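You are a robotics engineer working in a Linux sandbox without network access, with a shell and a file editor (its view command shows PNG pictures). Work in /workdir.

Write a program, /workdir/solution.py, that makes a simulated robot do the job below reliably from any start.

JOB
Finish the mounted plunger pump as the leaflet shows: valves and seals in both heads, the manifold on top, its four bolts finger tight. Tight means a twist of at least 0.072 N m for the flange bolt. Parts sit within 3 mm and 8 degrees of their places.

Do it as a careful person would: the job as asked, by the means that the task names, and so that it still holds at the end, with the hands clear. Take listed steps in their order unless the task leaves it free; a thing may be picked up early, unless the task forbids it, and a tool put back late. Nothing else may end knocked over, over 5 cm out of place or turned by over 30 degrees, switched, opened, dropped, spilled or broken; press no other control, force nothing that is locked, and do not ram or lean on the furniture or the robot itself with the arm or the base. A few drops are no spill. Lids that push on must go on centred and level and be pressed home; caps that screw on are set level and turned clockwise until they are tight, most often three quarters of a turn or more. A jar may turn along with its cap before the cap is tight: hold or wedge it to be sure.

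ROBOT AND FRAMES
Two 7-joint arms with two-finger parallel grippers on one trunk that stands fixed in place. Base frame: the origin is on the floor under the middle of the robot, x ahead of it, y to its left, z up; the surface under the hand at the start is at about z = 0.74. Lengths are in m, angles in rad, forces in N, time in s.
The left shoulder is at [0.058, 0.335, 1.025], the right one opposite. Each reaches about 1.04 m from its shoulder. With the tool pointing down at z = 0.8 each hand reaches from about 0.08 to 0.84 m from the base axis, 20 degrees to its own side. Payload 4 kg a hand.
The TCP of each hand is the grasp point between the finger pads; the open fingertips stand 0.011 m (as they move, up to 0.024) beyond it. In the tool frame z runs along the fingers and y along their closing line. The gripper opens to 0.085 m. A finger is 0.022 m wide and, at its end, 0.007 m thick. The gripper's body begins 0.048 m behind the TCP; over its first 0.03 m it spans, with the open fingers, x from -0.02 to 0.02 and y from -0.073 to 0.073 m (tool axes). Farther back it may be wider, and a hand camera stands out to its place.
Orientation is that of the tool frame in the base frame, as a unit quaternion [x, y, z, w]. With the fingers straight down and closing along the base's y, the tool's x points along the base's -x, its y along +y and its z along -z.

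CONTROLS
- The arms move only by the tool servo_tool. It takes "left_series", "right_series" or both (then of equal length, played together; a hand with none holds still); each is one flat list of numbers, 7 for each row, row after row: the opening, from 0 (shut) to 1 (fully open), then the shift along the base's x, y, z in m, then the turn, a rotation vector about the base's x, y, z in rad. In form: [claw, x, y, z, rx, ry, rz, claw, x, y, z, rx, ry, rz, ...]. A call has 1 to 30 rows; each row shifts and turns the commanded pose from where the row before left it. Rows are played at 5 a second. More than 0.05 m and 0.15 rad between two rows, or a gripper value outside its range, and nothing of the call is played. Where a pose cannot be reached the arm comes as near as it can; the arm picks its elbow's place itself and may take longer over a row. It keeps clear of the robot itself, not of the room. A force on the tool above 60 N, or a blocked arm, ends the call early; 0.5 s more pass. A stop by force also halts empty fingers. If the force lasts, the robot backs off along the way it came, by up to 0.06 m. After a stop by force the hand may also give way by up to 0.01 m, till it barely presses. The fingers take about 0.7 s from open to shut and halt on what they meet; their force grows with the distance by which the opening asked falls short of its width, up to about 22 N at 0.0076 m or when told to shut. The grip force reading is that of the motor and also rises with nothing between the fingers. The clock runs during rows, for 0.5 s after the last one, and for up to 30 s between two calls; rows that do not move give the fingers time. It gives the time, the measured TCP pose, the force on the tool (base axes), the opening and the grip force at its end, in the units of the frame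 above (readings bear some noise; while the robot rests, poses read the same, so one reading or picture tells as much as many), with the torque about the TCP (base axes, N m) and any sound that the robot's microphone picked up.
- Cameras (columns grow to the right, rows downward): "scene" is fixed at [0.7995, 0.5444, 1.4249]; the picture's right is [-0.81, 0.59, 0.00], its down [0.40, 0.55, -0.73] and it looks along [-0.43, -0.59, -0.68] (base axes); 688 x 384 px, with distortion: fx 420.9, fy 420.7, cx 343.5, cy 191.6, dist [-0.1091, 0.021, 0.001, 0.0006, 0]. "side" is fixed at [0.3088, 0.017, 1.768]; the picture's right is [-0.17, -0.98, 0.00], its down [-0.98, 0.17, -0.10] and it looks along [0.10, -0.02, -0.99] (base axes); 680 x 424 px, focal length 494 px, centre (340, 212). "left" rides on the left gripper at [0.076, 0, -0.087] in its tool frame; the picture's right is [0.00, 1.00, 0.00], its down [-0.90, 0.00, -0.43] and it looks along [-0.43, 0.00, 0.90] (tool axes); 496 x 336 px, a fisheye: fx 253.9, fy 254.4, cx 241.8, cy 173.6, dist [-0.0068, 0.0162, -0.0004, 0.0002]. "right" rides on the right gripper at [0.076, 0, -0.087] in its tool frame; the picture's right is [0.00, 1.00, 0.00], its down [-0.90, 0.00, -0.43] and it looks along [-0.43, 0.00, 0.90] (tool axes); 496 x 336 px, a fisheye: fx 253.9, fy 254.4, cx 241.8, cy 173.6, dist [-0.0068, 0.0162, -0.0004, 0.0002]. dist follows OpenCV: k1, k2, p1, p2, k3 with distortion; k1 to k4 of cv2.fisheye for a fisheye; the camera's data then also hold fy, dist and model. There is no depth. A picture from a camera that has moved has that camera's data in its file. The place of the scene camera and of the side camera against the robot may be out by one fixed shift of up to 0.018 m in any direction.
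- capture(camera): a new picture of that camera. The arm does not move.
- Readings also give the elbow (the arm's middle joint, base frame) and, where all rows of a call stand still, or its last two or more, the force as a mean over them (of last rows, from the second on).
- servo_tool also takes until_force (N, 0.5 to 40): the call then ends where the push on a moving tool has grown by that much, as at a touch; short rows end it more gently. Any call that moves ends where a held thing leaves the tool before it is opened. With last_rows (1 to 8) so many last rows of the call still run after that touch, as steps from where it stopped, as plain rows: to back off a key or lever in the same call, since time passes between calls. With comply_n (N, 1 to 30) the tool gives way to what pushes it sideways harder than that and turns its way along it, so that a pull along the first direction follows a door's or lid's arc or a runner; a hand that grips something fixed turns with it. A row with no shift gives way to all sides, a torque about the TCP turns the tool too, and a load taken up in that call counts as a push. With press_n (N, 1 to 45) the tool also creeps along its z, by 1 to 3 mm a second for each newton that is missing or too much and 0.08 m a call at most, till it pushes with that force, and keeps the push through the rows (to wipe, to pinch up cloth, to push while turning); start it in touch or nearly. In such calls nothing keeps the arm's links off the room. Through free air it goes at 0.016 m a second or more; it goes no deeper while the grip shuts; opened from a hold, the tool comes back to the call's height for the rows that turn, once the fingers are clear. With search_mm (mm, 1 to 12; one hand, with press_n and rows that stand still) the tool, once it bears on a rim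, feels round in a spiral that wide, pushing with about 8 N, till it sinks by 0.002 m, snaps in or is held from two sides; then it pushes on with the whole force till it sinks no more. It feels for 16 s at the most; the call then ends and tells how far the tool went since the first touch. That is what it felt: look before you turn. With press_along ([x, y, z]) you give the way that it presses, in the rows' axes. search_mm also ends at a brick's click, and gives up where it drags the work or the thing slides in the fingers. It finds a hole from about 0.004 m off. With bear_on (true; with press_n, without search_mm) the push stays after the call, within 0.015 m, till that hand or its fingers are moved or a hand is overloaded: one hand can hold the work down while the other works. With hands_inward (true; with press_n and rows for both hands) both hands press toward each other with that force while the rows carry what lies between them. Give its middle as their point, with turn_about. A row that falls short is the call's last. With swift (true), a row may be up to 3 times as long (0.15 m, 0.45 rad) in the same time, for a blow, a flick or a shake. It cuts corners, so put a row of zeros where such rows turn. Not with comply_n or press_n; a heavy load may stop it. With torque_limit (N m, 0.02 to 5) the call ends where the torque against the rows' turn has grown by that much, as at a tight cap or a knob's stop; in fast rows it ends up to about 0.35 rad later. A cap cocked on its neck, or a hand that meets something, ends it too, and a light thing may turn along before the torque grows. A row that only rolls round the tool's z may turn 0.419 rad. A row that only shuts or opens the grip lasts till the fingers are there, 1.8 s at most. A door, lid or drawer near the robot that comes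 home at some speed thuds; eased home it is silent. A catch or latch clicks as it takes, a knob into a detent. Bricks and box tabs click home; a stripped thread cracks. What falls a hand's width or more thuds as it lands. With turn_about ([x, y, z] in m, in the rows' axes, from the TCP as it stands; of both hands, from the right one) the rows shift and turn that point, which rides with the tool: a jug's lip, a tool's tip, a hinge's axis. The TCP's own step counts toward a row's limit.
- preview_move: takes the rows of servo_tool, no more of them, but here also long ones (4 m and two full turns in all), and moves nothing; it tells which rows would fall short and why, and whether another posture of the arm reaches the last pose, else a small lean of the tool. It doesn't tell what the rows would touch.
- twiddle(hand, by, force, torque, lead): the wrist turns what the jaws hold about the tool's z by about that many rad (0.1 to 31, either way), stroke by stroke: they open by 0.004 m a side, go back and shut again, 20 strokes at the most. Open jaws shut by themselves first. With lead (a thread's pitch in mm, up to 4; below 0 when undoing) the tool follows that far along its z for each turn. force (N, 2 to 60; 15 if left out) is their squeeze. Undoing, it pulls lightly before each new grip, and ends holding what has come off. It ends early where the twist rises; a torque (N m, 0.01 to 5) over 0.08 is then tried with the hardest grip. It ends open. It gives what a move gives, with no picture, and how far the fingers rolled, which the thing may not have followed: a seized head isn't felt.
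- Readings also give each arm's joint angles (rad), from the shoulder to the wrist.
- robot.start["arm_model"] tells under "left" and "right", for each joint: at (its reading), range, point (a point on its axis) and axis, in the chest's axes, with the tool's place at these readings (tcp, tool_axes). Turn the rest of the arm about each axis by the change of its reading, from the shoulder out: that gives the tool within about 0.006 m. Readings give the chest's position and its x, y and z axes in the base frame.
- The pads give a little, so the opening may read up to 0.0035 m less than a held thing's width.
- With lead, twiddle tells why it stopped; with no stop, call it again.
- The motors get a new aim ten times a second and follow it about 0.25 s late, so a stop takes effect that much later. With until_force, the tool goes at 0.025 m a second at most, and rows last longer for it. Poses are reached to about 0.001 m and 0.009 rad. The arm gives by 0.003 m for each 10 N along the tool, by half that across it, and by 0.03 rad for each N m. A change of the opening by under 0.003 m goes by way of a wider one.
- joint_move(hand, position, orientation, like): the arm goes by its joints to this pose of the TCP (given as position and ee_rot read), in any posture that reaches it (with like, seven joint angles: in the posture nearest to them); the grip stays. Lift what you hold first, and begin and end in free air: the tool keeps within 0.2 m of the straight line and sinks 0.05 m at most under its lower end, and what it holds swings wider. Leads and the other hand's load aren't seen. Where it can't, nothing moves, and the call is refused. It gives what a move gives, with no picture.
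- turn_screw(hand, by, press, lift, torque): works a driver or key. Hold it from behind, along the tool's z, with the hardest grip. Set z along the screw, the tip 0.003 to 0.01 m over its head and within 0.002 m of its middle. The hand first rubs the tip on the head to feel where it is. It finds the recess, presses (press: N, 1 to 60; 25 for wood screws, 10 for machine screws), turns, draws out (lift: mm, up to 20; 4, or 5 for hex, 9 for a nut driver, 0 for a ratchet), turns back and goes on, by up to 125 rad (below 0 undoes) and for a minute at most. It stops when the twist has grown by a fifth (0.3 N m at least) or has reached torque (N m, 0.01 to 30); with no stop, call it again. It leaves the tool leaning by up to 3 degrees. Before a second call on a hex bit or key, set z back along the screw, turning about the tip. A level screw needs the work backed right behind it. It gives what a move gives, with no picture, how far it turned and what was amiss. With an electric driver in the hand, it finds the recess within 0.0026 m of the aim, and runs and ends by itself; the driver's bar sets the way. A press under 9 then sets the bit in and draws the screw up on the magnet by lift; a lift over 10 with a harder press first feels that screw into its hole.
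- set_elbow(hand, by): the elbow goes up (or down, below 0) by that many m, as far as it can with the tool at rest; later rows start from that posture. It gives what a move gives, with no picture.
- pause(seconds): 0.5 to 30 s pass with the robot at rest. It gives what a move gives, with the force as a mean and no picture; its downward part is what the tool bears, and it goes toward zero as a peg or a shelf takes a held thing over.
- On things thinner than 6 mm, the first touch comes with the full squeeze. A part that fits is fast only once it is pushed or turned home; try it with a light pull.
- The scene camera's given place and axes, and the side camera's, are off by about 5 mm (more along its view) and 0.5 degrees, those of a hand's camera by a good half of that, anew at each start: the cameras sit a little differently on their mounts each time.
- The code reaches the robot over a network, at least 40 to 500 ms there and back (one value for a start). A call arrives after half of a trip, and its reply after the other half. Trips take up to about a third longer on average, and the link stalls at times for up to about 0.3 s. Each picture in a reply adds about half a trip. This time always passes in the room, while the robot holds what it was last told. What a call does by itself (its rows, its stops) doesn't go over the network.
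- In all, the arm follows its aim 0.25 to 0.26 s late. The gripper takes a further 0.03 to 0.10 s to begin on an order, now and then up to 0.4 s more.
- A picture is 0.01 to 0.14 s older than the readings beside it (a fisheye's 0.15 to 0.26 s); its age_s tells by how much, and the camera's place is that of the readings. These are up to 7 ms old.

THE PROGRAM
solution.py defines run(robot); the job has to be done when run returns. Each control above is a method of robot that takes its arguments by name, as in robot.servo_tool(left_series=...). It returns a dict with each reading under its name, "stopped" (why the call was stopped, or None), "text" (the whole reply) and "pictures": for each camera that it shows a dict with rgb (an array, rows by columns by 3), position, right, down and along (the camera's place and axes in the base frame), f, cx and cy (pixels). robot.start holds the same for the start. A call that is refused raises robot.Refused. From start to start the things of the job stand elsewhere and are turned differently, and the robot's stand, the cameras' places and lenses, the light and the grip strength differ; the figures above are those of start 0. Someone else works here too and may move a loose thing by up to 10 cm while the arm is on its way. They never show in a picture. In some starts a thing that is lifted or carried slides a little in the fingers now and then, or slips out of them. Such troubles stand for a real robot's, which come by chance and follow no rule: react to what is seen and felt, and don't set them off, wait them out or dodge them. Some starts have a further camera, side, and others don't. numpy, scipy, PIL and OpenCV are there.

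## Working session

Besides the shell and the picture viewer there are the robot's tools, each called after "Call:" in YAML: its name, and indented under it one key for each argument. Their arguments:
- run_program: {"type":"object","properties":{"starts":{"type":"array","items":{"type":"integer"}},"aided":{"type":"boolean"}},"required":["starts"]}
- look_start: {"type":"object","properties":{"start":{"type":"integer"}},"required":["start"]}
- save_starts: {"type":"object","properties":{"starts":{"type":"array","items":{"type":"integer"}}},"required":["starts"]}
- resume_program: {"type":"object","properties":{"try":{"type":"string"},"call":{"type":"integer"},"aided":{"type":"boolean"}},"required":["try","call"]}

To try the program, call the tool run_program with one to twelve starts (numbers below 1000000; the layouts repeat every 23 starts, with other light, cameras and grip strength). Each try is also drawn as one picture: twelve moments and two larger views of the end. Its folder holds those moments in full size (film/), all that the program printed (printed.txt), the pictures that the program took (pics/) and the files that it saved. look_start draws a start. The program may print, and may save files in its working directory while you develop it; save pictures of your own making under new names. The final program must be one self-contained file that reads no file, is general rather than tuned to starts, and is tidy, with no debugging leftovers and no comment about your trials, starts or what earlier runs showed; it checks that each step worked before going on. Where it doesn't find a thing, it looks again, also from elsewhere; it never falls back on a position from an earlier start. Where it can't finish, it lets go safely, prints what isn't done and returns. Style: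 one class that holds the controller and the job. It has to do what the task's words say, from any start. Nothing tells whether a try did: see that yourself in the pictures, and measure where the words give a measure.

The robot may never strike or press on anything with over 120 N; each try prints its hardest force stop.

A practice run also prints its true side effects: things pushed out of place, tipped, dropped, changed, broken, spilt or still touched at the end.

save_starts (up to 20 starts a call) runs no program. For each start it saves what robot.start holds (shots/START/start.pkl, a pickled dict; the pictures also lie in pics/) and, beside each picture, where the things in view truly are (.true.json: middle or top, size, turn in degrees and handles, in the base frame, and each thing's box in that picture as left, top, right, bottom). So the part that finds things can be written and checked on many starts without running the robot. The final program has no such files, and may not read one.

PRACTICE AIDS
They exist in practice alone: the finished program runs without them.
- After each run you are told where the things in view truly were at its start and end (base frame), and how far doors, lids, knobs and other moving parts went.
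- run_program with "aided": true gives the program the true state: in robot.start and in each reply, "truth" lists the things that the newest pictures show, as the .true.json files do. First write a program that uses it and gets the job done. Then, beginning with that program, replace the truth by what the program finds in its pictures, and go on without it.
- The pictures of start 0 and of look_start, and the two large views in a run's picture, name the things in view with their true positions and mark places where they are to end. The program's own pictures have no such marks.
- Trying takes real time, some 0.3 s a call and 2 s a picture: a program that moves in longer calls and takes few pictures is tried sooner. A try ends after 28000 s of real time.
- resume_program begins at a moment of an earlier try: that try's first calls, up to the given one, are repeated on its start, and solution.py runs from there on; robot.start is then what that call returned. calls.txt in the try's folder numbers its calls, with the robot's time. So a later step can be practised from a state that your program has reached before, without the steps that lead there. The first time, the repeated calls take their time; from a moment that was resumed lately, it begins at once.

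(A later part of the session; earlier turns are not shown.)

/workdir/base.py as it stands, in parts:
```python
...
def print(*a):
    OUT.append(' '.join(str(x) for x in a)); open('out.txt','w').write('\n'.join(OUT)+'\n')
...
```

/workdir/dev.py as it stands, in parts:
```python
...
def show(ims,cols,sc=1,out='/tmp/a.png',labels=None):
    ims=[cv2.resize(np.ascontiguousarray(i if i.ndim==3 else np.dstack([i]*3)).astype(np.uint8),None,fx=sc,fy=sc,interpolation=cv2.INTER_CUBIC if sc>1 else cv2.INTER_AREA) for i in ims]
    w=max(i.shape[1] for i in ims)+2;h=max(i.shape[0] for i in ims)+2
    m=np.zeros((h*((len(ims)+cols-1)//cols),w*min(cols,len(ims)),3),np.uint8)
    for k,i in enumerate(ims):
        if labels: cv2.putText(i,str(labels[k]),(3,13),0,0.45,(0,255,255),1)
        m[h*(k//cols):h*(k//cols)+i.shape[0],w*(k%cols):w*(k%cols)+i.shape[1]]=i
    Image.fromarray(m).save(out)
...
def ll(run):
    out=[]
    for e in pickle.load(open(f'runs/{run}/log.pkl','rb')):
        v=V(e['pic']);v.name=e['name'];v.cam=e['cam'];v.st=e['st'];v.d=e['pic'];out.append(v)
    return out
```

```bash
cd /workdir && ls && cat dev.py && cat base.py && cat cal.py
```

```text
base.py
cal.py
dev.py
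dump.py
dump.txt
fit2.py
mk.py
mont.py
pics
runs
shots
solution.py
start0
t.py
import json,glob,numpy as np,cv2,os
from PIL import Image
from scipy.spatial.transform import Rotation as Rot
class V:
    def __init__(s,d,rgb=None):
        s.rgb=d['rgb'] if rgb is None else rgb
        s.p=np.array(d['position'],float)
        R=np.array([d['right'],d['down'],d['along']],float).T
        u,_,vt=np.linalg.svd(R); s.R=u@vt
        s.f=np.array([d['f'],d.get('fy',d['f'])]); s.c=np.array([d['cx'],d['cy']])
        s.k=np.array(d.get('dist',[0]*5),float); s.model=d.get('model','pin')
    def proj(s,P):
        q=(np.asarray(P,float)-s.p)@s.R
        if s.model=='fisheye':
            r=np.hypot(q[...,0],q[...,1])+1e-12; t=np.arctan2(r,q[...,2]); t2=t*t;k=s.k
            td=t*(1+t2*(k[0]+t2*(k[1]+t2*(k[2]+t2*k[3]))))
            return q[...,:2]*(td/r)[...,None]*s.f+s.c
        x=q[...,0]/q[...,2];y=q[...,1]/q[...,2];r2=x*x+y*y;k=s.k
        g=1+r2*(k[0]+r2*(k[1]+r2*k[4]))
        return np.stack([x*g+2*k[2]*x*y+k[3]*(r2+2*x*x),y*g+k[2]*(r2+2*y*y)+2*k[3]*x*y],-1)*s.f+s.c
    def ray(s,uv):
        m=(np.asarray(uv,float)-s.c)/s.f
        td=np.linalg.norm(m,axis=-1)+1e-12;t=td.copy();k=s.k
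        for _ in range(8):
            t2=t*t;t=td/(1+t2*(k[0]+t2*(k[1]+t2*(k[2]+t2*k[3]))))
        q=np.concatenate([m*(np.sin(t)/td)[...,None],np.cos(t)[...,None]],-1)
        return q@s.R.T
    def hit(s,uv,z):
        d=s.ray(uv); return s.p+d*((z-s.p[2])/d[...,2])[...,None]
    def ortho(s,c,half,res,z=None,yaw=0,interp=cv2.INTER_CUBIC):
        # picture: rows along +x, columns along +y
        half=np.broadcast_to(half,2)
        a=np.arange(-half[0],half[0]+1e-9,res);b=np.arange(-half[1],half[1]+1e-9,res)
        A,B=np.meshgrid(a,b,indexing='ij');cs,sn=np.cos(yaw),np.sin(yaw)
        P=np.stack([c[0]+cs*A-sn*B,c[1]+sn*A+cs*B,np.full_like(A,c[2] if z is None else z)],-1)
        uv=s.proj(P).astype(np.float32)
        return cv2.remap(s.rgb,uv[...,0],uv[...,1],interp)
def load(f):
    f=f.replace('.png','').replace('.json','')
    v=V(json.load(open(f+'.json')),np.array(Image.open(f+'.png').convert('RGB')));v.name=f;return v
def tri(vs,uvs):
    A=np.zeros((3,3));b=np.zeros(3)
    for v,uv in zip(vs,uvs):
        d=v.ray(uv);M=np.eye(3)-np.outer(d,d);A+=M;b+=M@v.p
    P=np.linalg.solve(A,b);return P,[np.round(v.proj(P)-uv,1) for v,uv in zip(vs,uvs)]
def show(ims,cols,sc=1,out='/tmp/a.png',labels=None):
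    ims=[cv2.resize(np.ascontiguousarray(i if i.ndim==3 else np.dstack([i]*3)).astype(np.uint8),None,fx=sc,fy=sc,interpolation=cv2.INTER_CUBIC if sc>1 else cv2.INTER_AREA) for i in ims]
    w=max(i.shape[1] for i in ims)+2;h=max(i.shape[0] for i in ims)+2
    m=np.zeros((h*((len(ims)+cols-1)//cols),w*min(cols,len(ims)),3),np.uint8)
    for k,i in enumerate(ims):
        if labels: cv2.putText(i,str(labels[k]),(3,13),0,0.45,(0,255,255),1)
        m[h*(k//cols):h*(k//cols)+i.shape[0],w*(k%cols):w*(k%cols)+i.shape[1]]=i
    Image.fromarray(m).save(out)
import pickle
def loadlog(run):
    L=pickle.load(open(glob.glob(f'runs/{run}*/log.pkl')[0],'rb'));out=[]
    for e in L:
        v=V(e['pic']);v.name=e['name'];v.cam=e['cam'];v.st=e['st'];v.d=e['pic'];out.append(v)
    return out
def ll(run):
    out=[]
    for e in pickle.load(open(f'runs/{run}/log.pkl','rb')):
        v=V(e['pic']);v.name=e['name'];v.cam=e['cam'];v.st=e['st'];v.d=e['pic'];out.append(v)
    return out
import numpy as np, pickle
from scipy.spatial.transform import Rotation as Rot
from PIL import Image
DOWN=Rot.from_quat([0,1,0,0])
def ori(yaw,tilt=0): return Rot.from_euler('z',yaw)*Rot.from_euler('y',-tilt)*DOWN
OUT=[]
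def print(*a):
    OUT.append(' '.join(str(x) for x in a)); open('out.txt','w').write('\n'.join(OUT)+'\n')
class B:
    def __init__(s,robot):
        s.r=robot;s.st=dict(robot.start);s.claw={h:min(1,s.st[h+'_grip_width']/0.085) for h in('left','right')};s.log=[]
    def pose(s,h): return np.array(s.st[h+'_position']),Rot.from_quat(s.st[h+'_ee_rot'])
    def call(s,name,**k):
        r=getattr(s.r,name)(**k); s.st.update({a:b for a,b in r.items() if a not in('pictures',)}); return r
    def step(s,h,d,rv=(0,0,0),n=None,claw=None,speed=0.04,hold=0,**k):
        if claw is not None: s.claw[h]=claw
        d=np.array(d,float);rv=np.array(rv,float)
        if n is None: n=int(max(1,np.ceil(max(np.linalg.norm(d)/speed,np.linalg.norm(rv)/0.14))))
        rows=list(np.tile(np.r_[s.claw[h],d/n,rv/n],n))+[s.claw[h],0,0,0,0,0,0]*hold
        return s.call('servo_tool',**{h+'_series':[float(x) for x in rows]},**k)
    def err(s,h,p,R):
        p0,R0=s.pose(h); return np.array(p)-p0,(R*R0.inv()).as_rotvec()
    def go(s,h,p,R,fix=0,v=False,**k):
        for i in range(fix+1):
            d,rv=s.err(h,p,R); r=s.step(h,d,rv,**k)
            d,rv=s.err(h,p,R)
            if v or r['stopped']: print(h,i,'err mm',(d*1000).round(1),'mrad',(rv*1000).round(0),r['stopped'])
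        return r
    def cap(s,c,name=''):
        r=s.call('capture',camera=c); p=r['pictures'][c]
        s.log.append(dict(name=name,cam=c,pic=p,st={a:b for a,b in s.st.items() if a not in('text','arm_model','pictures')})); return p
    def save(s): pickle.dump(s.log,open('log.pkl','wb'))
    def say(s,h,t=''):
        st=s.st;print(t,'t',st['time_s'],'p',st[h+'_position'],'F',st[h+'_wrist_force'],'T',st[h+'_wrist_torque'],'w',st[h+'_grip_width'],'g',st[h+'_grasp_force'],'stop',(st['stopped'] or '')[:18])
    def extra(s,r):
        print('   |',' / '.join(l for l in r['text'].split('\n') if not l.startswith(('left_','right_','chest','time_s','left joints','right joints'))))
    def truth(s,name=None):
        t=s.st.get('truth'); return t
    def down(s,h,p,R,steps=(0.012,0.007,0.003,0.0),v=True,**k):
        for dz in steps:
            r=s.go(h,np.array(p)+[0,0,dz],R,v=v,**k)
        return r
    def show(s,*names):
        for t in s.st.get('truth',[]):
            if any(n in t['name'] for n in names): print('     truth',t['name'],t['centre'],'yaw',t['yaw'],'tilt',t['tilt'],t['foot_top_z'])
    def settle(s,h,p,R,tol=0.00035,n=6):
        for i in range(n):
            s.go(h,p,R); d,rv=s.err(h,p,R)
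            if np.hypot(d[0],d[1])<tol: break
        return i+1,(d*1000).round(1)
    def near(s,name,P):
        t=[t for t in s.st.get('truth',[]) if name in t['name']]
        if not t: return None
        t=min(t,key=lambda t:np.linalg.norm(np.array(t['centre'][:2])-P[:2]))
        print('     truth',name,t['centre'],'yaw',t['yaw'],'tilt',t['tilt'],t['foot_top_z']);return t
from dev import *
from scipy.optimize import least_squares
from scipy.ndimage import map_coordinates, gaussian_filter
def circle(r,n,c=(0,0),a0=0,a1=2*np.pi):
    a=a0+(np.arange(n)+.5)/n*(a1-a0);N=np.c_[np.cos(a),np.sin(a)];return np.c_[np.array(c)+r*N,N]
def flange(rb=.0092,rh=.0045,d=.027,R=.0178,re=.0095):
    al=np.arccos((R-re)/d)
    parts=[circle(rb,40),circle(rh,20,(d,0)),circle(rh,20,(-d,0)),circle(re,14,(d,0),-al,al),circle(re,14,(-d,0),np.pi-al,np.pi+al),circle(R,8,(0,0),al,np.pi-al),circle(R,8,(0,0),-np.pi+al,-al)]
    for sx in(1,-1):
        for sy in(1,-1):
            n=np.array([sx*np.cos(al),sy*np.sin(al)]);a=R*n;b=np.array([sx*d,0])+re*n
            t=(np.arange(14)+.5)[:,None]/14
            parts.append(np.c_[a+t*(b-a),np.tile(n,(14,1))])
    ids=np.concatenate([[i]*len(p) for i,p in enumerate(parts)])
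    return np.vstack(parts),ids
def place(M,q):
    c,s=np.cos(q[3]),np.sin(q[3]);R=np.array([[c,s],[-s,c]])
    return np.c_[M[:,:2]@R+q[:2],np.full(len(M),q[2])],np.c_[M[:,2:]@R,np.zeros(len(M))]
def corr(v,c):
    import copy;w=copy.copy(v);w.p=v.p+v.R@c[:3];w.R=v.R@Rot.from_rotvec(c[3:]).as_matrix();return w
def edges(v,P,N,rng):
    uv=v.proj(P);T=np.c_[-N[:,1],N[:,0],N[:,2]]
    t=v.proj(P+1e-4*T)-uv;t/=np.linalg.norm(t,axis=1)[:,None];n=np.c_[t[:,1],-t[:,0]]
    n*=np.sign(((v.proj(P+1e-4*N)-uv)*n).sum(1))[:,None]
    s=np.arange(-rng-1,rng+1.01,.25)
    if not hasattr(v,'sm'): v.sm=gaussian_filter(np.sqrt(v.rgb.astype(np.float32)+4)*16,(.7,.7,0))
    q=uv[:,None]+s[None,:,None]*n[:,None]
    I=np.stack([map_coordinates(v.sm[...,c],[q[...,1],q[...,0]],order=1) for c in range(3)],-1)
    g=np.linalg.norm(I[:,4:]-I[:,:-4],axis=-1);s=s[2:-2]
    pk=(g[:,1:-1]>=g[:,2:])&(g[:,1:-1]>g[:,:-2])
    sc=np.where(pk,np.sqrt(g[:,1:-1])*np.exp(-.5*(s[1:-1]/rng)**2),0)
    k=sc.argmax(1)+1;i=np.arange(len(P));a,b,c=g[i,k-1],g[i,k],g[i,k+1]
    off=s[k]+.25*np.clip(.5*(a-c)/(a-2*b+c-1e-9),-1,1)
    ok=(sc.max(1)>0)&(uv[:,0]>5)&(uv[:,0]<490)&(uv[:,1]>5)&(uv[:,1]<330)
    w=ok*b/(b+8)
    return uv+off[:,None]*n,n,w
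def bundle(vs,q0,shape0,freeshape=True,freez=True):
    x=np.r_[q0,np.zeros(6),shape0]
    for rng in(8,8,5,3,2,1.5,1.5):
        M,ids=flange(*x[10:]);P,N=place(M,x[:4])
        for v in vs:
            if not hasattr(v,'sm'): v.sm=gaussian_filter(np.sqrt(v.rgb.astype(np.float32)+4)*16,(.7,.7,0))
        E=[edges(corr(v,x[4:10]),P,N,rng) for v in vs]
        def res(x,prior=True):
            P,N=place(flange(*x[10:])[0],x[:4])
            r=[((corr(v,x[4:10]).proj(P)-e)*n).sum(1)*w for v,(e,n,w) in zip(vs,E)]
            if not prior: return r
            return np.concatenate(r+[x[4:7]/.003*.3,x[7:10]/.005*.3,(x[10:]-shape0)/(.003 if freeshape and rng<3 else 1e-6),[(x[2]-q0[2])/(.01 if freez else 1e-6)]])
        x=least_squares(res,x,loss='cauchy',f_scale=rng/5,x_scale=1e-3).x
    r=res(x,False)
    print('q',x[:4].round(5),'cal mm',(x[4:7]*1e3).round(2),'mrad',(x[7:10]*1e3).round(1),'shape',(x[10:]*1e3).round(2))
    print('  med res',[np.median(abs(a)).round(2) for a in r])
    return x,E
if __name__=='__main__':
    L=loadlog('004');sh=np.array([.0092,.0045,.027,.0178,.0095])
    x,E=bundle([L[i] for i in(0,1,2,3,4,5,6,7,11)],[0.527,-0.070,0.814,0],sh)
    x2,E=bundle([L[i] for i in(20,21,22,23,24)],[0.526,0.172,0.814,0],sh)
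    x,E=bundle([L[i] for i in(0,2,5,7)],[0.527,-0.070,0.814,0],sh)
    x,E=bundle([L[i] for i in(1,3,6,11)],[0.527,-0.070,0.814,0],sh)
    np.save('/tmp/cal.npy',np.array([x,x2]))
```

```bash
cd /workdir && cat t.py && cat fit2.py && cat mk.py && ls runs runs/008_start0 && head -c 3000 dump.txt
```

```text
def run(robot):
    b=B(robot)
    var=int(abs(robot.start['pictures']['left']['age_s'])*1000+robot.start['pictures']['scene']['age_s']*1000)%4
    off=np.array([(1.5,0,0),(0,1.5,0),(-1.2,1.2,0),(0,-2,0)][var])/1000
    print('variant',var,off)
    HR=np.array([0.5253,-0.0715,0.821]);HL=np.array([0.5249,0.1706,0.821])
    h='left'
    b.go('right',[0.45,-0.4,1.0],DOWN)
    for name,P,zt,H,yaw in(('blue',[0.551,0.2518],0.760,HL,1.2),('blue',[0.3062,0.0454],0.760,HR,0),('white',[0.3537,0.0905],0.759,HL,0),('white',[0.609,0.136],0.759,HR,.5),('seal',[0.4702,0.2903],0.756,HL,0),('seal',[0.474,0.3362],0.756,HR,0)):
        R=ori(yaw);print('==',name)
        b.go(h,P+[0.90],R,claw=0.42);b.cap(h);t=b.near(name,np.array(P))
        if t and np.linalg.norm(np.array(t['centre'][:2])-P)>0.002: P=t['centre'][:2];print('MOVED');b.go(h,P+[0.90],R)
        b.go(h,P+[0.79],R)
        b.settle(h,P+[zt+0.024-(0.008 if name!='seal' else 0.006)],R,0.0005,3)
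        b.step(h,[0,0,0],claw=0);b.say(h,'grip')
        b.step(h,[0,0,0.12])
        R=ori(0.3)
        b.go(h,H+[0,0,0.06],R)
        o=off*(1 if H is HL else 0.6)
        print(b.settle(h,H+o+[0,0,0.024+0.014],R));b.cap(h,name+' over');b.near(name,H)
        r=b.step(h,[0,0,-0.016],n=16,until_force=1.2);b.say(h,'touch');b.cap(h,name+' touch');b.near(name,H)
        if b.pose(h)[0][2]>{'blue':0.851,'white':0.8562,'seal':0.849}[name]:
            r=b.step(h,[0,0,0],n=3,press_n=3,search_mm=3);b.say(h,'search');b.extra(r);b.cap(h,name+' search');b.near(name,H)
        r=b.step(h,[0,0,0],claw=b.st[h+'_grip_width']/0.085+0.1,hold=2)
        b.step(h,[0,0,0.05]);b.cap(h,name+' after');t=b.near(name,H)
    b.go(h,[0.45,0.42,1.0],DOWN)
    h='right';print('== manifold')
    yaw=-0.084;M=np.array([0.3369,-0.1538,0.758]);ax=np.array([-np.sin(yaw),np.cos(yaw),0])
    R=ori(yaw-np.pi/2)
    G=M-0.02*ax
    b.go(h,G+[0,0,0.15],R,claw=0.5);b.cap(h,'man above');b.near('manif',G)
    b.go(h,G+[0,0,0.03],R)
    b.settle(h,[G[0],G[1],0.770],R)
    b.call('pause',seconds=2);b.say(h,'empty')
    b.step(h,[0,0,0],claw=0);b.say(h,'grip')
    b.step(h,[0,0,0.01],n=3);b.call('pause',seconds=2);b.say(h,'lifted')
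    b.step(h,[0,0,0.11])
    C=(HR+HL)/2+[0,-0.02,0];R=ori(0.0016-np.pi/2)
    b.go(h,C+[0,0,0.07],R);print(b.settle(h,C+off*0.6+[0,0,0.030+0.014],R));b.cap(h,'man over');b.near('manif',C)
    r=b.step(h,[0,0,-0.02],n=20,until_force=3);b.say(h,'touch');b.cap(h,'man in');b.near('manif',C)
    r=b.step(h,[0,0,0],n=5,press_n=6);b.say(h,'press');b.extra(r);b.cap(h,'man in');b.near('manif',C)
    b.step(h,[0,0,0],claw=0.35,hold=3);b.step(h,[0,0,0.06]);b.cap(h,'man after');b.near('manif',C)
    for H in(HL,HR):
        b.go(h,H+[0.0,-0.05,0.08],ori(-1.57));b.cap(h,'man after');b.near('seal',H);b.near('white',H)
    for P,yw,H in(([0.5274,-0.2217],31,HR+[-0.027,0,0]),([0.655,-0.04],166,HR+[0.027,0,0])):
        print('== bolt')
        yaw=np.radians((yw+30)%60-30-60);R=ori(yaw)
        b.go(h,P+[0.92],R,claw=0.35);b.cap(h);t=b.near('bolt',np.array(P))
        b.go(h,P+[0.815],R);b.settle(h,P+[0.782+0.024-0.009],R);b.cap(h,'bolt before')
        b.step(h,[0,0,0],claw=0);b.say(h,'grip');b.cap(h,'bolt grip');b.near('bolt',np.array(P))
        b.step(h,[0,0,0.14]);R=ori(-1.57)
        b.go(h,H+[0,0,0.11],R);print(b.settle(h,H+off*0.5+[0,0,0.026+0.057+0.003],R));b.cap(h,'bolt over');b.near('bolt',H)
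        r=b.step(h,[0,0,-0.04],n=20,until_force=2);b.say(h,'touch');b.cap(h,'bolt in');b.near('bolt',H)
        for k in range(3):
            r=b.call('twiddle',hand=h,by=25,lead=1.25,**({'torque':0.12} if H[0]>0.53 else {}));b.say(h,'twiddle');b.extra(r);b.cap(h,'bolt tw');b.near('bolt',H)
        b.claw[h]=0.35;b.step(h,[0,0,0.07])
    b.save()
from cal import *
def fit(vs,model,x0,free,rngs=(6,6,4,3,2,1.5,1.5)):
    x=np.array(x0,float);free=np.array(free,bool)
    for rng in rngs:
        P,N=place(model(*x[4:]),x[:4])
        E=[edges(v,P,N,rng) for v in vs]
        def res(y,cat=True):
            z=x.copy();z[free]=y;P,N=place(model(*z[4:]),z[:4])
            r=[((v.proj(P)-e)*n).sum(1)*w for v,(e,n,w) in zip(vs,E)]
            return np.concatenate(r+[(y-np.array(x0)[free])/.02]) if cat else r
        x[free]=least_squares(res,x[free],loss='cauchy',f_scale=rng/5,x_scale=1e-3).x
    print((x*1000).round(2),[float(np.median(abs(a)).round(2)) for a in res(x[free],False)])
    return x
def manif(L,rh,d,R,re):
    M,ids=flange(.005,rh,d,R,re);M=M[ids>0]
    return np.vstack([M+[0,L,0,0],M-[0,L,0,0]])
def hexa(a):
    out=[]
    for k in range(6):
        n=np.array([np.cos(k*np.pi/3),np.sin(k*np.pi/3)]);t=np.array([-n[1],n[0]])
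        for s in np.linspace(-.42,.42,6): out.append(np.r_[a*n+s*a*t,n])
    return np.array(out)
if __name__=='__main__':
    L=loadlog('004');x,x2=np.load('/tmp/cal.npy')
    W=[corr(v,(x if v.cam=='right' else x2)[4:10]) for v in L]
    fit([W[i] for i in(15,16,17,18)],manif,[0.3363,-0.154,0.766,np.radians(-5.3),.121,.0045,.027,.0165,.0085],[1]*9)
    fit([W[i] for i in(12,13,14,0,1)],hexa,[0.527,-0.221,0.782,np.radians(31+30),.0065],[1]*5,(4,3,2,1.5))
    fit([W[i] for i in(12,13,14,0,1)],hexa,[0.490,-0.155,0.782,np.radians(-121+30),.0065],[1]*5,(4,3,2,1.5))
    fit([W[i] for i in(28,29)],lambda r:circle(r,40),[0.354,0.091,0.759,0,.008],[1,1,0,0,1],(4,3,2,1.5))
    fit([W[i] for i in(28,29)],lambda r:circle(r,40),[0.306,0.046,0.760,0,.007],[1,1,0,0,1],(4,3,2,1.5))
    fit([W[i] for i in(26,)],lambda r,q:np.vstack([circle(r,40),circle(q,40)]),[0.470,0.291,0.7555,0,.0125,.009],[1,1,0,0,1,1],(4,3,2,1.5))
import sys
from PIL import Image
# usage: mk.py scale cols files...
sc=float(sys.argv[1]);cols=int(sys.argv[2]);fs=sys.argv[3:]
ims=[Image.open(f).convert('RGB') for f in fs]
ims=[i.resize((int(i.width*sc),int(i.height*sc)),Image.LANCZOS) for i in ims]
w=max(i.width for i in ims);h=max(i.height for i in ims)
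m=Image.new('RGB',(w*min(cols,len(ims)),h*((len(ims)+cols-1)//cols)))
for i,im in enumerate(ims): m.paste(im,(w*(i%cols),h*(i//cols)))
m.save('/tmp/a.png')
runs:
003_start0
004_start0
005_start0
006_start0
007_start1
007_start14
007_start17
007_start2
007_start3
007_start8
008_start0
008_start23
008_start46
008_start69

runs/008_start0:
calls.txt
film
film.png
log.pkl
out.txt
pics
printed.txt
solution.py
start 0 ['scene', 'right', 'left', 'side'] [0.4895, 0.2358, 1.0723] [0.5252, -0.1388, 1.032] [0.0001, -0.0, 1.0246] [((384, 688, 3), 420.9), ((336, 496, 3), 253.9), ((336, 496, 3), 253.9), ((424, 680, 3), 493.5)]
    black port seal [0.47, 0.291, 0.753] [0.025, 0.025, 0.005] -95.0 0 [0.751, 0.756]
    black port seal [0.474, 0.337, 0.753] [0.025, 0.025, 0.005] -95.0 0 [0.751, 0.756]
    blue suction valve [0.306, 0.046, 0.75] [0.015, 0.015, 0.02] -126.0 0 [0.74, 0.76]
    blue suction valve [0.551, 0.252, 0.75] [0.015, 0.015, 0.02] 137.0 0 [0.74, 0.76]
    delivery manifold [0.335, -0.169, 0.764] [0.351, 0.071, 0.048] -95.0 0 [0.74, 0.788]
    drilled bolt block [0.455, -0.25, 0.754] [0.09, 0.09, 0.028] -90.0 0 [0.74, 0.768]
    flange bolt [0.49, -0.155, 0.761] [0.015, 0.013, 0.042] -121.0 0 [0.74, 0.782]
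    flange bolt [0.527, -0.221, 0.761] [0.015, 0.013, 0.042] 31.0 0 [0.74, 0.782]
    flange bolt [0.634, -0.093, 0.761] [0.015, 0.013, 0.042] 6.0 0 [0.74, 0.782]
    flange bolt [0.655, -0.04, 0.761] [0.015, 0.013, 0.042] 166.0 0 [0.74, 0.782]
    pump leaflet [0.81, -0.043, 0.873] [0.42, 0.193, 0.265] -91.0 0 [0.74, 1.005]
    red valve dish [0.432, 0.317, 0.746] [0.168, 0.168, 0.013] -95.0 0 [0.74, 0.753]
    white delivery valve [0.354, 0.091, 0.75] [0.017, 0.017, 0.019] 103.0 0 [0.74, 0.759]
    white delivery valve [0.609, 0.136, 0.75] [0.017, 0.017, 0.019] -57.0 0 [0.74, 0.759]
start 1 ['scene', 'right', 'left', 'side'] [0.4671, 0.2777, 1.0964] [0.4331, -0.1548, 1.1021] [-0.0001, 0.0002, 1.0247] [((384, 688, 3), 475.4), ((336, 496, 3), 253.9), ((336, 496, 3), 253.9), ((424, 680, 3), 410.6)]
    black port seal [0.58, 0.353, 0.753] [0.025, 0.025, 0.005] -75.0 0 [0.751, 0.756]
    black port seal [0.592, 0.308, 0.753] [0.025, 0.025, 0.005] -75.0 0 [0.751, 0.756]
    blue suction valve [0.409, 0.047, 0.75] [0.015, 0.015, 0.02] -2.0 0 [0.74, 0.76]
    blue suction valve [0.772, 0.237, 0.75] [0.015, 0.015, 0.02] -48.0 0 [0.74, 0.76]
    delivery manifold [0.488, -0.001, 0.764] [0.351, 0.071, 0.048] -91.0 0 [0.74, 0.788]
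    drilled bolt block [0.605, -0.3, 0.754] [0.09, 0.09, 0.028] -90.0 0 [0.74, 0.768]
    flange bolt [0.417, -0.058, 0.761] [0.015, 0.013, 0.042] -97.0 0 [0.74, 0.782]
    flange bolt [0.555, -0.187, 0.761] [0.015, 0.013, 0.042] 48.0 0 [0.74, 0.782]
    flange bolt [0.571, -0.101, 0.761] [0.015, 0.013, 0.042] -90.0 0 [0.74, 0.782]
    flange bolt [0.612, -0.181, 0.761] [0.015, 0.013, 0.042] -111.0 0 [0.74, 0.782]
    red valve dish [0.548, 0.32, 0.746] [0.168, 0.168, 0.013] -75.0 0 [0.74, 0.753]
    white delivery valve [0.563, -0.063, 0.75] [0.017, 0.017, 0.019] -93.0 0 [0.74, 0.759]
    white delivery valve [0.787, 0.336, 0.75] [0.017, 0.017, 0.019] 95.0 0 [0.74, 0.759]
start 2 ['scene', 'right', 'left', 'side'] [0.5189, 0.1613, 1.0183] [0.4872, -0.2413, 1.0223] [-0.0001, -0.0002, 1.0247] [((384, 688, 3), 400.5), ((336, 496, 3), 253.9), ((336, 496, 3), 253.9), ((424, 680, 3), 539.4)]
    black port seal [0.672, 0.246, 0.753
```

View /workdir/start0/pics/000_scene.png

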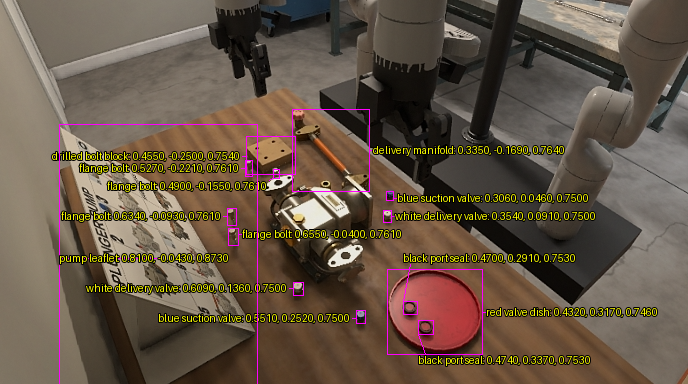

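```bash
cd /workdir && cat runs/008_start0/out.txt | cut -c1-260; cat runs/008_start0/printed.txt | tail -20
```

```text
variant 2 [-0.0012  0.0012  0.    ]
== blue
     truth blue [0.551, 0.252, 0.75] yaw 137.0 tilt 0 [0.74, 0.76]
grip t 8.8 p [0.5509, 0.2515, 0.7768] F [-0.4, -0.6, -0.7] T [0.0, -0.03, -0.03] w 0.0147 g 22.0 stop 
(1, array([-0.3,  0. , -0.6]))
     truth blue [0.524, 0.172, 0.833] yaw 86.0 tilt 1 [0.822, 0.843]
touch t 17.0 p [0.524, 0.1714, 0.8483] F [0.4, -0.7, 0.3] T [-0.02, -0.01, 0.02] w 0.0147 g 21.6 stop stopped in row 13 
     truth blue [0.525, 0.172, 0.822] yaw 86.0 tilt 1 [0.811, 0.832]
     truth blue [0.525, 0.171, 0.803] yaw 82.0 tilt 0 [0.793, 0.813]
== blue
     truth blue [0.306, 0.046, 0.75] yaw -126.0 tilt 0 [0.74, 0.76]
grip t 28.8 p [0.3057, 0.0455, 0.7756] F [-0.6, -0.2, 0.1] T [0.02, 0.04, -0.02] w 0.0149 g 21.8 stop 
(6, array([ 0.2, -1. ,  0.7]))
     truth blue [0.525, -0.07, 0.833] yaw -109.0 tilt 1 [0.823, 0.843]
touch t 42.2 p [0.5244, -0.0704, 0.8467] F [0.2, -0.2, 0.2] T [0.01, 0.02, 0.02] w 0.0149 g 21.9 stop stopped in row 14 
     truth blue [0.525, -0.07, 0.821] yaw -109.0 tilt 1 [0.811, 0.832]
     truth blue [0.525, -0.071, 0.803] yaw -102.0 tilt 0 [0.793, 0.813]
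== white
     truth white [0.354, 0.091, 0.75] yaw 103.0 tilt 0 [0.74, 0.759]
grip t 51.4 p [0.3544, 0.0902, 0.7751] F [0.2, 0.4, 1.4] T [0.02, -0.01, -0.01] w 0.0168 g 21.9 stop 
(6, array([-0.1,  0.7,  0.1]))
     truth white [0.523, 0.171, 0.833] yaw 120.0 tilt 0 [0.824, 0.843]
touch t 62.8 p [0.5243, 0.1712, 0.8556] F [0.7, -0.2, 0.5] T [0.0, -0.02, -0.02] w 0.0168 g 22.2 stop stopped in row 5 (
     truth white [0.523, 0.171, 0.83] yaw 120.0 tilt 0 [0.82, 0.839]
     truth white [0.527, 0.171, 0.826] yaw 120.0 tilt 23 [0.813, 0.839]
== white
     truth white [0.609, 0.136, 0.75] yaw -57.0 tilt 0 [0.74, 0.759]
grip t 73.5 p [0.6093, 0.1353, 0.7755] F [0.5, 0.2, 1.2] T [-0.01, 0.01, 0.04] w 0.0168 g 21.6 stop 
(6, array([0.3, 0. , 0.3]))
     truth white [0.525, -0.071, 0.833] yaw -69.0 tilt 1 [0.824, 0.843]
touch t 86.7 p [0.5242, -0.0708, 0.8537] F [0.8, 0.5, 0.2] T [-0.01, -0.04, 0.01] w 0.0168 g 21.9 stop stopped in row 7 (
     truth white [0.525, -0.071, 0.828] yaw -69.0 tilt 1 [0.819, 0.838]
     truth white [0.525, -0.071, 0.822] yaw -66.0 tilt 0 [0.813, 0.832]
== seal
     truth seal [0.47, 0.291, 0.753] yaw -95.0 tilt 0 [0.751, 0.756]
grip t 99.2 p [0.4708, 0.2898, 0.7736] F [0.0, -0.4, 0.2] T [-0.01, 0.01, 0.01] w 0.0254 g 21.8 stop 
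(2, array([ 0. , -0.2, -0.2]))
     truth seal [0.523, 0.172, 0.841] yaw -79.0 tilt 6 [0.837, 0.845]
touch t 106.9 p [0.5239, 0.1733, 0.8552] F [0.2, 0.1, -1.0] T [0.02, -0.01, 0.0] w 0.0254 g 21.7 stop stopped in row 7 (
     truth seal [0.523, 0.173, 0.837] yaw -79.0 tilt 6 [0.833, 0.841]
search t 123.9 p [0.5247, 0.1711, 0.8451] F [0.1, -0.5, 0.5] T [-0.01, -0.01, 0.02] w 0.0254 g 21.6 stop stopped in row 3 (
   | the left tool went since the first touch: [0.0, -0.0021, -0.0093] / stopped in row 3 (left hand): it sank and bears again, or is held from two sides; the commanded pose is now the measured one
     truth seal [0.524, 0.171, 0.827] yaw -79.0 tilt 6 [0.823, 0.831]
     truth seal [0.525, 0.171, 0.823] yaw -79.0 tilt 0 [0.821, 0.826]
== seal
     truth seal [0.474, 0.336, 0.753] yaw -95.0 tilt 0 [0.751, 0.756]
grip t 134.3 p [0.474, 0.3363, 0.7746] F [0.0, 0.6, 0.4] T [0.02, -0.01, -0.01] w 0.0249 g 21.7 stop 
(4, array([-0.2,  0. , -0.5]))
     truth seal [0.525, -0.071, 0.84] yaw -79.0 tilt 1 [0.837, 0.843]
touch t 148.6 p [0.5247, -0.071, 0.8451] F [0.5, -0.1, 1.1] T [0.01, 0.0, -0.01] w 0.0249 g 21.8 stop stopped in row 16 
     truth seal [0.525, -0.071, 0.825] yaw -79.0 tilt 1 [0.823, 0.828]
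     truth seal [0.525, -0.071, 0.823] yaw -79.0 tilt 0 [0.821, 0.826]
== manifold
     truth manif [0.335, -0.169, 0.764] yaw -95.0 tilt 0 [0.74, 0.788]
empty t 166.0 p [0.3349, -0.1737, 0.7704] F [0.4, 0.9, -0.7] T [0.0, -0.02, -0.02] w 0.0424 g 0.0 stop 
grip t 167.4 p [0.335, -0.1734, 0.7702] F [-0.7, 1.3, 1.7] T [0.23, 0.0, 0.04] w 0.015 g 21.9 stop 
lifted t 171.5 p [0.3356, -0.1736, 0.7805] F [-0.1, 0.1, -4.3] T [0.08, 0.03, 0.0] w 0.015 g 21.6 stop 
(6, array([-0.4, -0.9,  0.1]))
     truth manif [0.525, 0.035, 0.859] yaw -90.0 tilt 0 [0.835, 0.883]
touch t 185.7 p [0.5251, 0.0303, 0.8563] F [-0.7, 0.3, -3.0] T [0.07, 0.05, 0.0] w 0.015 g 21.4 stop stopped in row 11 
     truth manif [0.525, 0.034, 0.85] yaw -90.0 tilt 0 [0.826, 0.874]
press t 187.9 p [0.5252, 0.0302, 0.8562] F [-0.9, -1.3, 2.1] T [0.12, 0.04, 0.0] w 0.015 g 21.8 stop 
   | 
     truth manif [0.525, 0.034, 0.85] yaw -90.0 tilt 0 [0.826, 0.874]
     truth manif [0.525, 0.032, 0.845] yaw -89.0 tilt 0 [0.821, 0.869]
     truth seal [0.524, 0.171, 0.823] yaw -79.0 tilt 0 [0.821, 0.826]
     truth white [0.524, 0.171, 0.823] yaw 119.0 tilt 2 [0.813, 0.833]
     truth seal [0.526, -0.071, 0.823] yaw -80.0 tilt 0 [0.821, 0.826]
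     truth white [0.525, -0.071, 0.822] yaw -66.0 tilt 0 [0.813, 0.832]
== bolt
     truth bolt [0.527, -0.221, 0.761] yaw 31.0 tilt 0 [0.74, 0.782]
grip t 202.8 p [0.5275, -0.222, 0.7968] F [1.3, 0.3, -0.4] T [0.0, 0.04, -0.02] w 0.0133 g 21.7 stop 
     truth bolt [0.528, -0.221, 0.761] yaw 31.0 tilt 1 [0.74, 0.783]
(6, array([-1. , -0.7,  0.1]))
     truth bolt [0.498, -0.07, 0.871] yaw 29.0 tilt 1 [0.85, 0.893]
touch t 214.6 p [0.4986, -0.071, 0.8997] F [-0.2, -0.3, -0.4] T [0.01, -0.03, 0.0] w 0.0133 g 21.9 stop stopped in row 6 (
     truth bolt [0.498, -0.07, 0.864] yaw 29.0 tilt 1 [0.843, 0.885]
twiddle t 237.8 p [0.4987, -0.07, 0.8955] F [0.8, 0.1, -0.3] T [-0.02, 0.01, 0.03] w 0.0 g 17.7 stop the grip shut on n
   | fingers rolled: 4.538 / strokes: 2 / stopped: the grip shut on nothing
     truth bolt [0.498, -0.071, 0.841] yaw 135.0 tilt 0 [0.819, 0.862]
twiddle t 240.4 p [0.4987, -0.07, 0.8954] F [-1.3, -0.6, 0.7] T [0.0, -0.01, -0.02] w 0.0 g 17.5 stop the jaws are shut,
   | fingers rolled: 0.0 / strokes: 0 / stopped: the jaws are shut, and hold nothing
     truth bolt [0.498, -0.071, 0.841] yaw 135.0 tilt 0 [0.819, 0.862]
twiddle t 243.0 p [0.4987, -0.07, 0.8954] F [0.5, -0.4, 0.3] T [-0.03, 0.0, 0.01] w 0.0 g 18.1 stop the jaws are shut,
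   | fingers rolled: 0.0 / strokes: 0 / stopped: the jaws are shut, and hold nothing
     truth bolt [0.498, -0.071, 0.841] yaw 135.0 tilt 0 [0.819, 0.862]
== bolt
     truth bolt [0.655, -0.04, 0.761] yaw 166.0 tilt 0 [0.74, 0.782]
grip t 252.3 p [0.6554, -0.0403, 0.7978] F [0.3, -0.4, 0.5] T [0.0, 0.01, 0.02] w 0.0133 g 21.6 stop 
     truth bolt [0.655, -0.04, 0.761] yaw 166.0 tilt 0 [0.74, 0.783]
(3, array([-0.1,  0.2,  0.7]))
     truth bolt [0.551, -0.071, 0.87] yaw 149.0 tilt 0 [0.848, 0.891]
touch t 263.0 p [0.5523, -0.0712, 0.8774] F [0.0, 1.5, 0.9] T [0.0, 0.02, 0.0] w 0.0133 g 21.5 stop stopped in row 17 
     truth bolt [0.552, -0.071, 0.841] yaw 149.0 tilt 0 [0.819, 0.862]
twiddle t 325.4 p [0.5514, -0.0708, 0.8743] F [-0.4, 0.9, 0.6] T [-0.02, 0.03, 0.04] w 0.0199 g 0.0 stop 
   | fingers rolled: 16.93 / strokes: 6
     truth bolt [0.552, -0.071, 0.837] yaw -100.0 tilt 0 [0.816, 0.859]
twiddle t 395.7 p [0.5521, -0.0709, 0.8714] F [-0.5, 0.2, -0.7] T [-0.02, 0.01, 0.0] w 0.0199 g 0.1 stop 
   | fingers rolled: 15.708 / strokes: 6
     truth bolt [0.552, -0.071, 0.834] yaw 80.0 tilt 0 [0.813, 0.855]
twiddle t 432.9 p [0.5523, -0.0713, 0.8714] F [0.0, 0.4, 0.7] T [-0.02, -0.02, -0.04] w 0.0199 g 0.1 stop the twist at the w
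   | fingers rolled: 5.166 / strokes: 4 / stopped: the twist at the wrist rose to the torque asked for
     truth bolt [0.552, -0.071, 0.833] yaw 132.0 tilt 0 [0.812, 0.854]
```

```bash
cd /workdir && python3 -c "
from dev import *
L=ll('007_start1')
for i,v in enumerate(L): print(i,v.name,v.cam,v.p.round(3))
show([v.rgb for v in L[:12]],3,1,labels=[f'{i} {v.name}' for i,v in enumerate(L[:12])])
"
```

```text
0 survey left [0.468 0.131 1.067]
1 survey right [ 0.469 -0.33   1.066]
2 survey left [0.469 0.329 1.068]
3 survey right [ 0.469 -0.129  1.066]
4 survey left [0.554 0.331 1.065]
5 survey right [ 0.553 -0.128  1.066]
6 survey left [0.553 0.13  1.067]
7 survey right [ 0.554 -0.33   1.065]
8 cal left [0.628 0.121 0.958]
9 cal left [0.6   0.121 0.95 ]
10 cal left [0.626 0.163 0.954]
11 cal left [0.626 0.163 0.954]
12 cal left [0.626 0.163 0.958]
13 cal right [ 0.628 -0.12   0.956]
14 cal right [ 0.601 -0.121  0.95 ]
15 cal right [ 0.626 -0.162  0.955]
16 cal right [ 0.626 -0.162  0.955]
17 cal right [ 0.626 -0.161  0.958]
```

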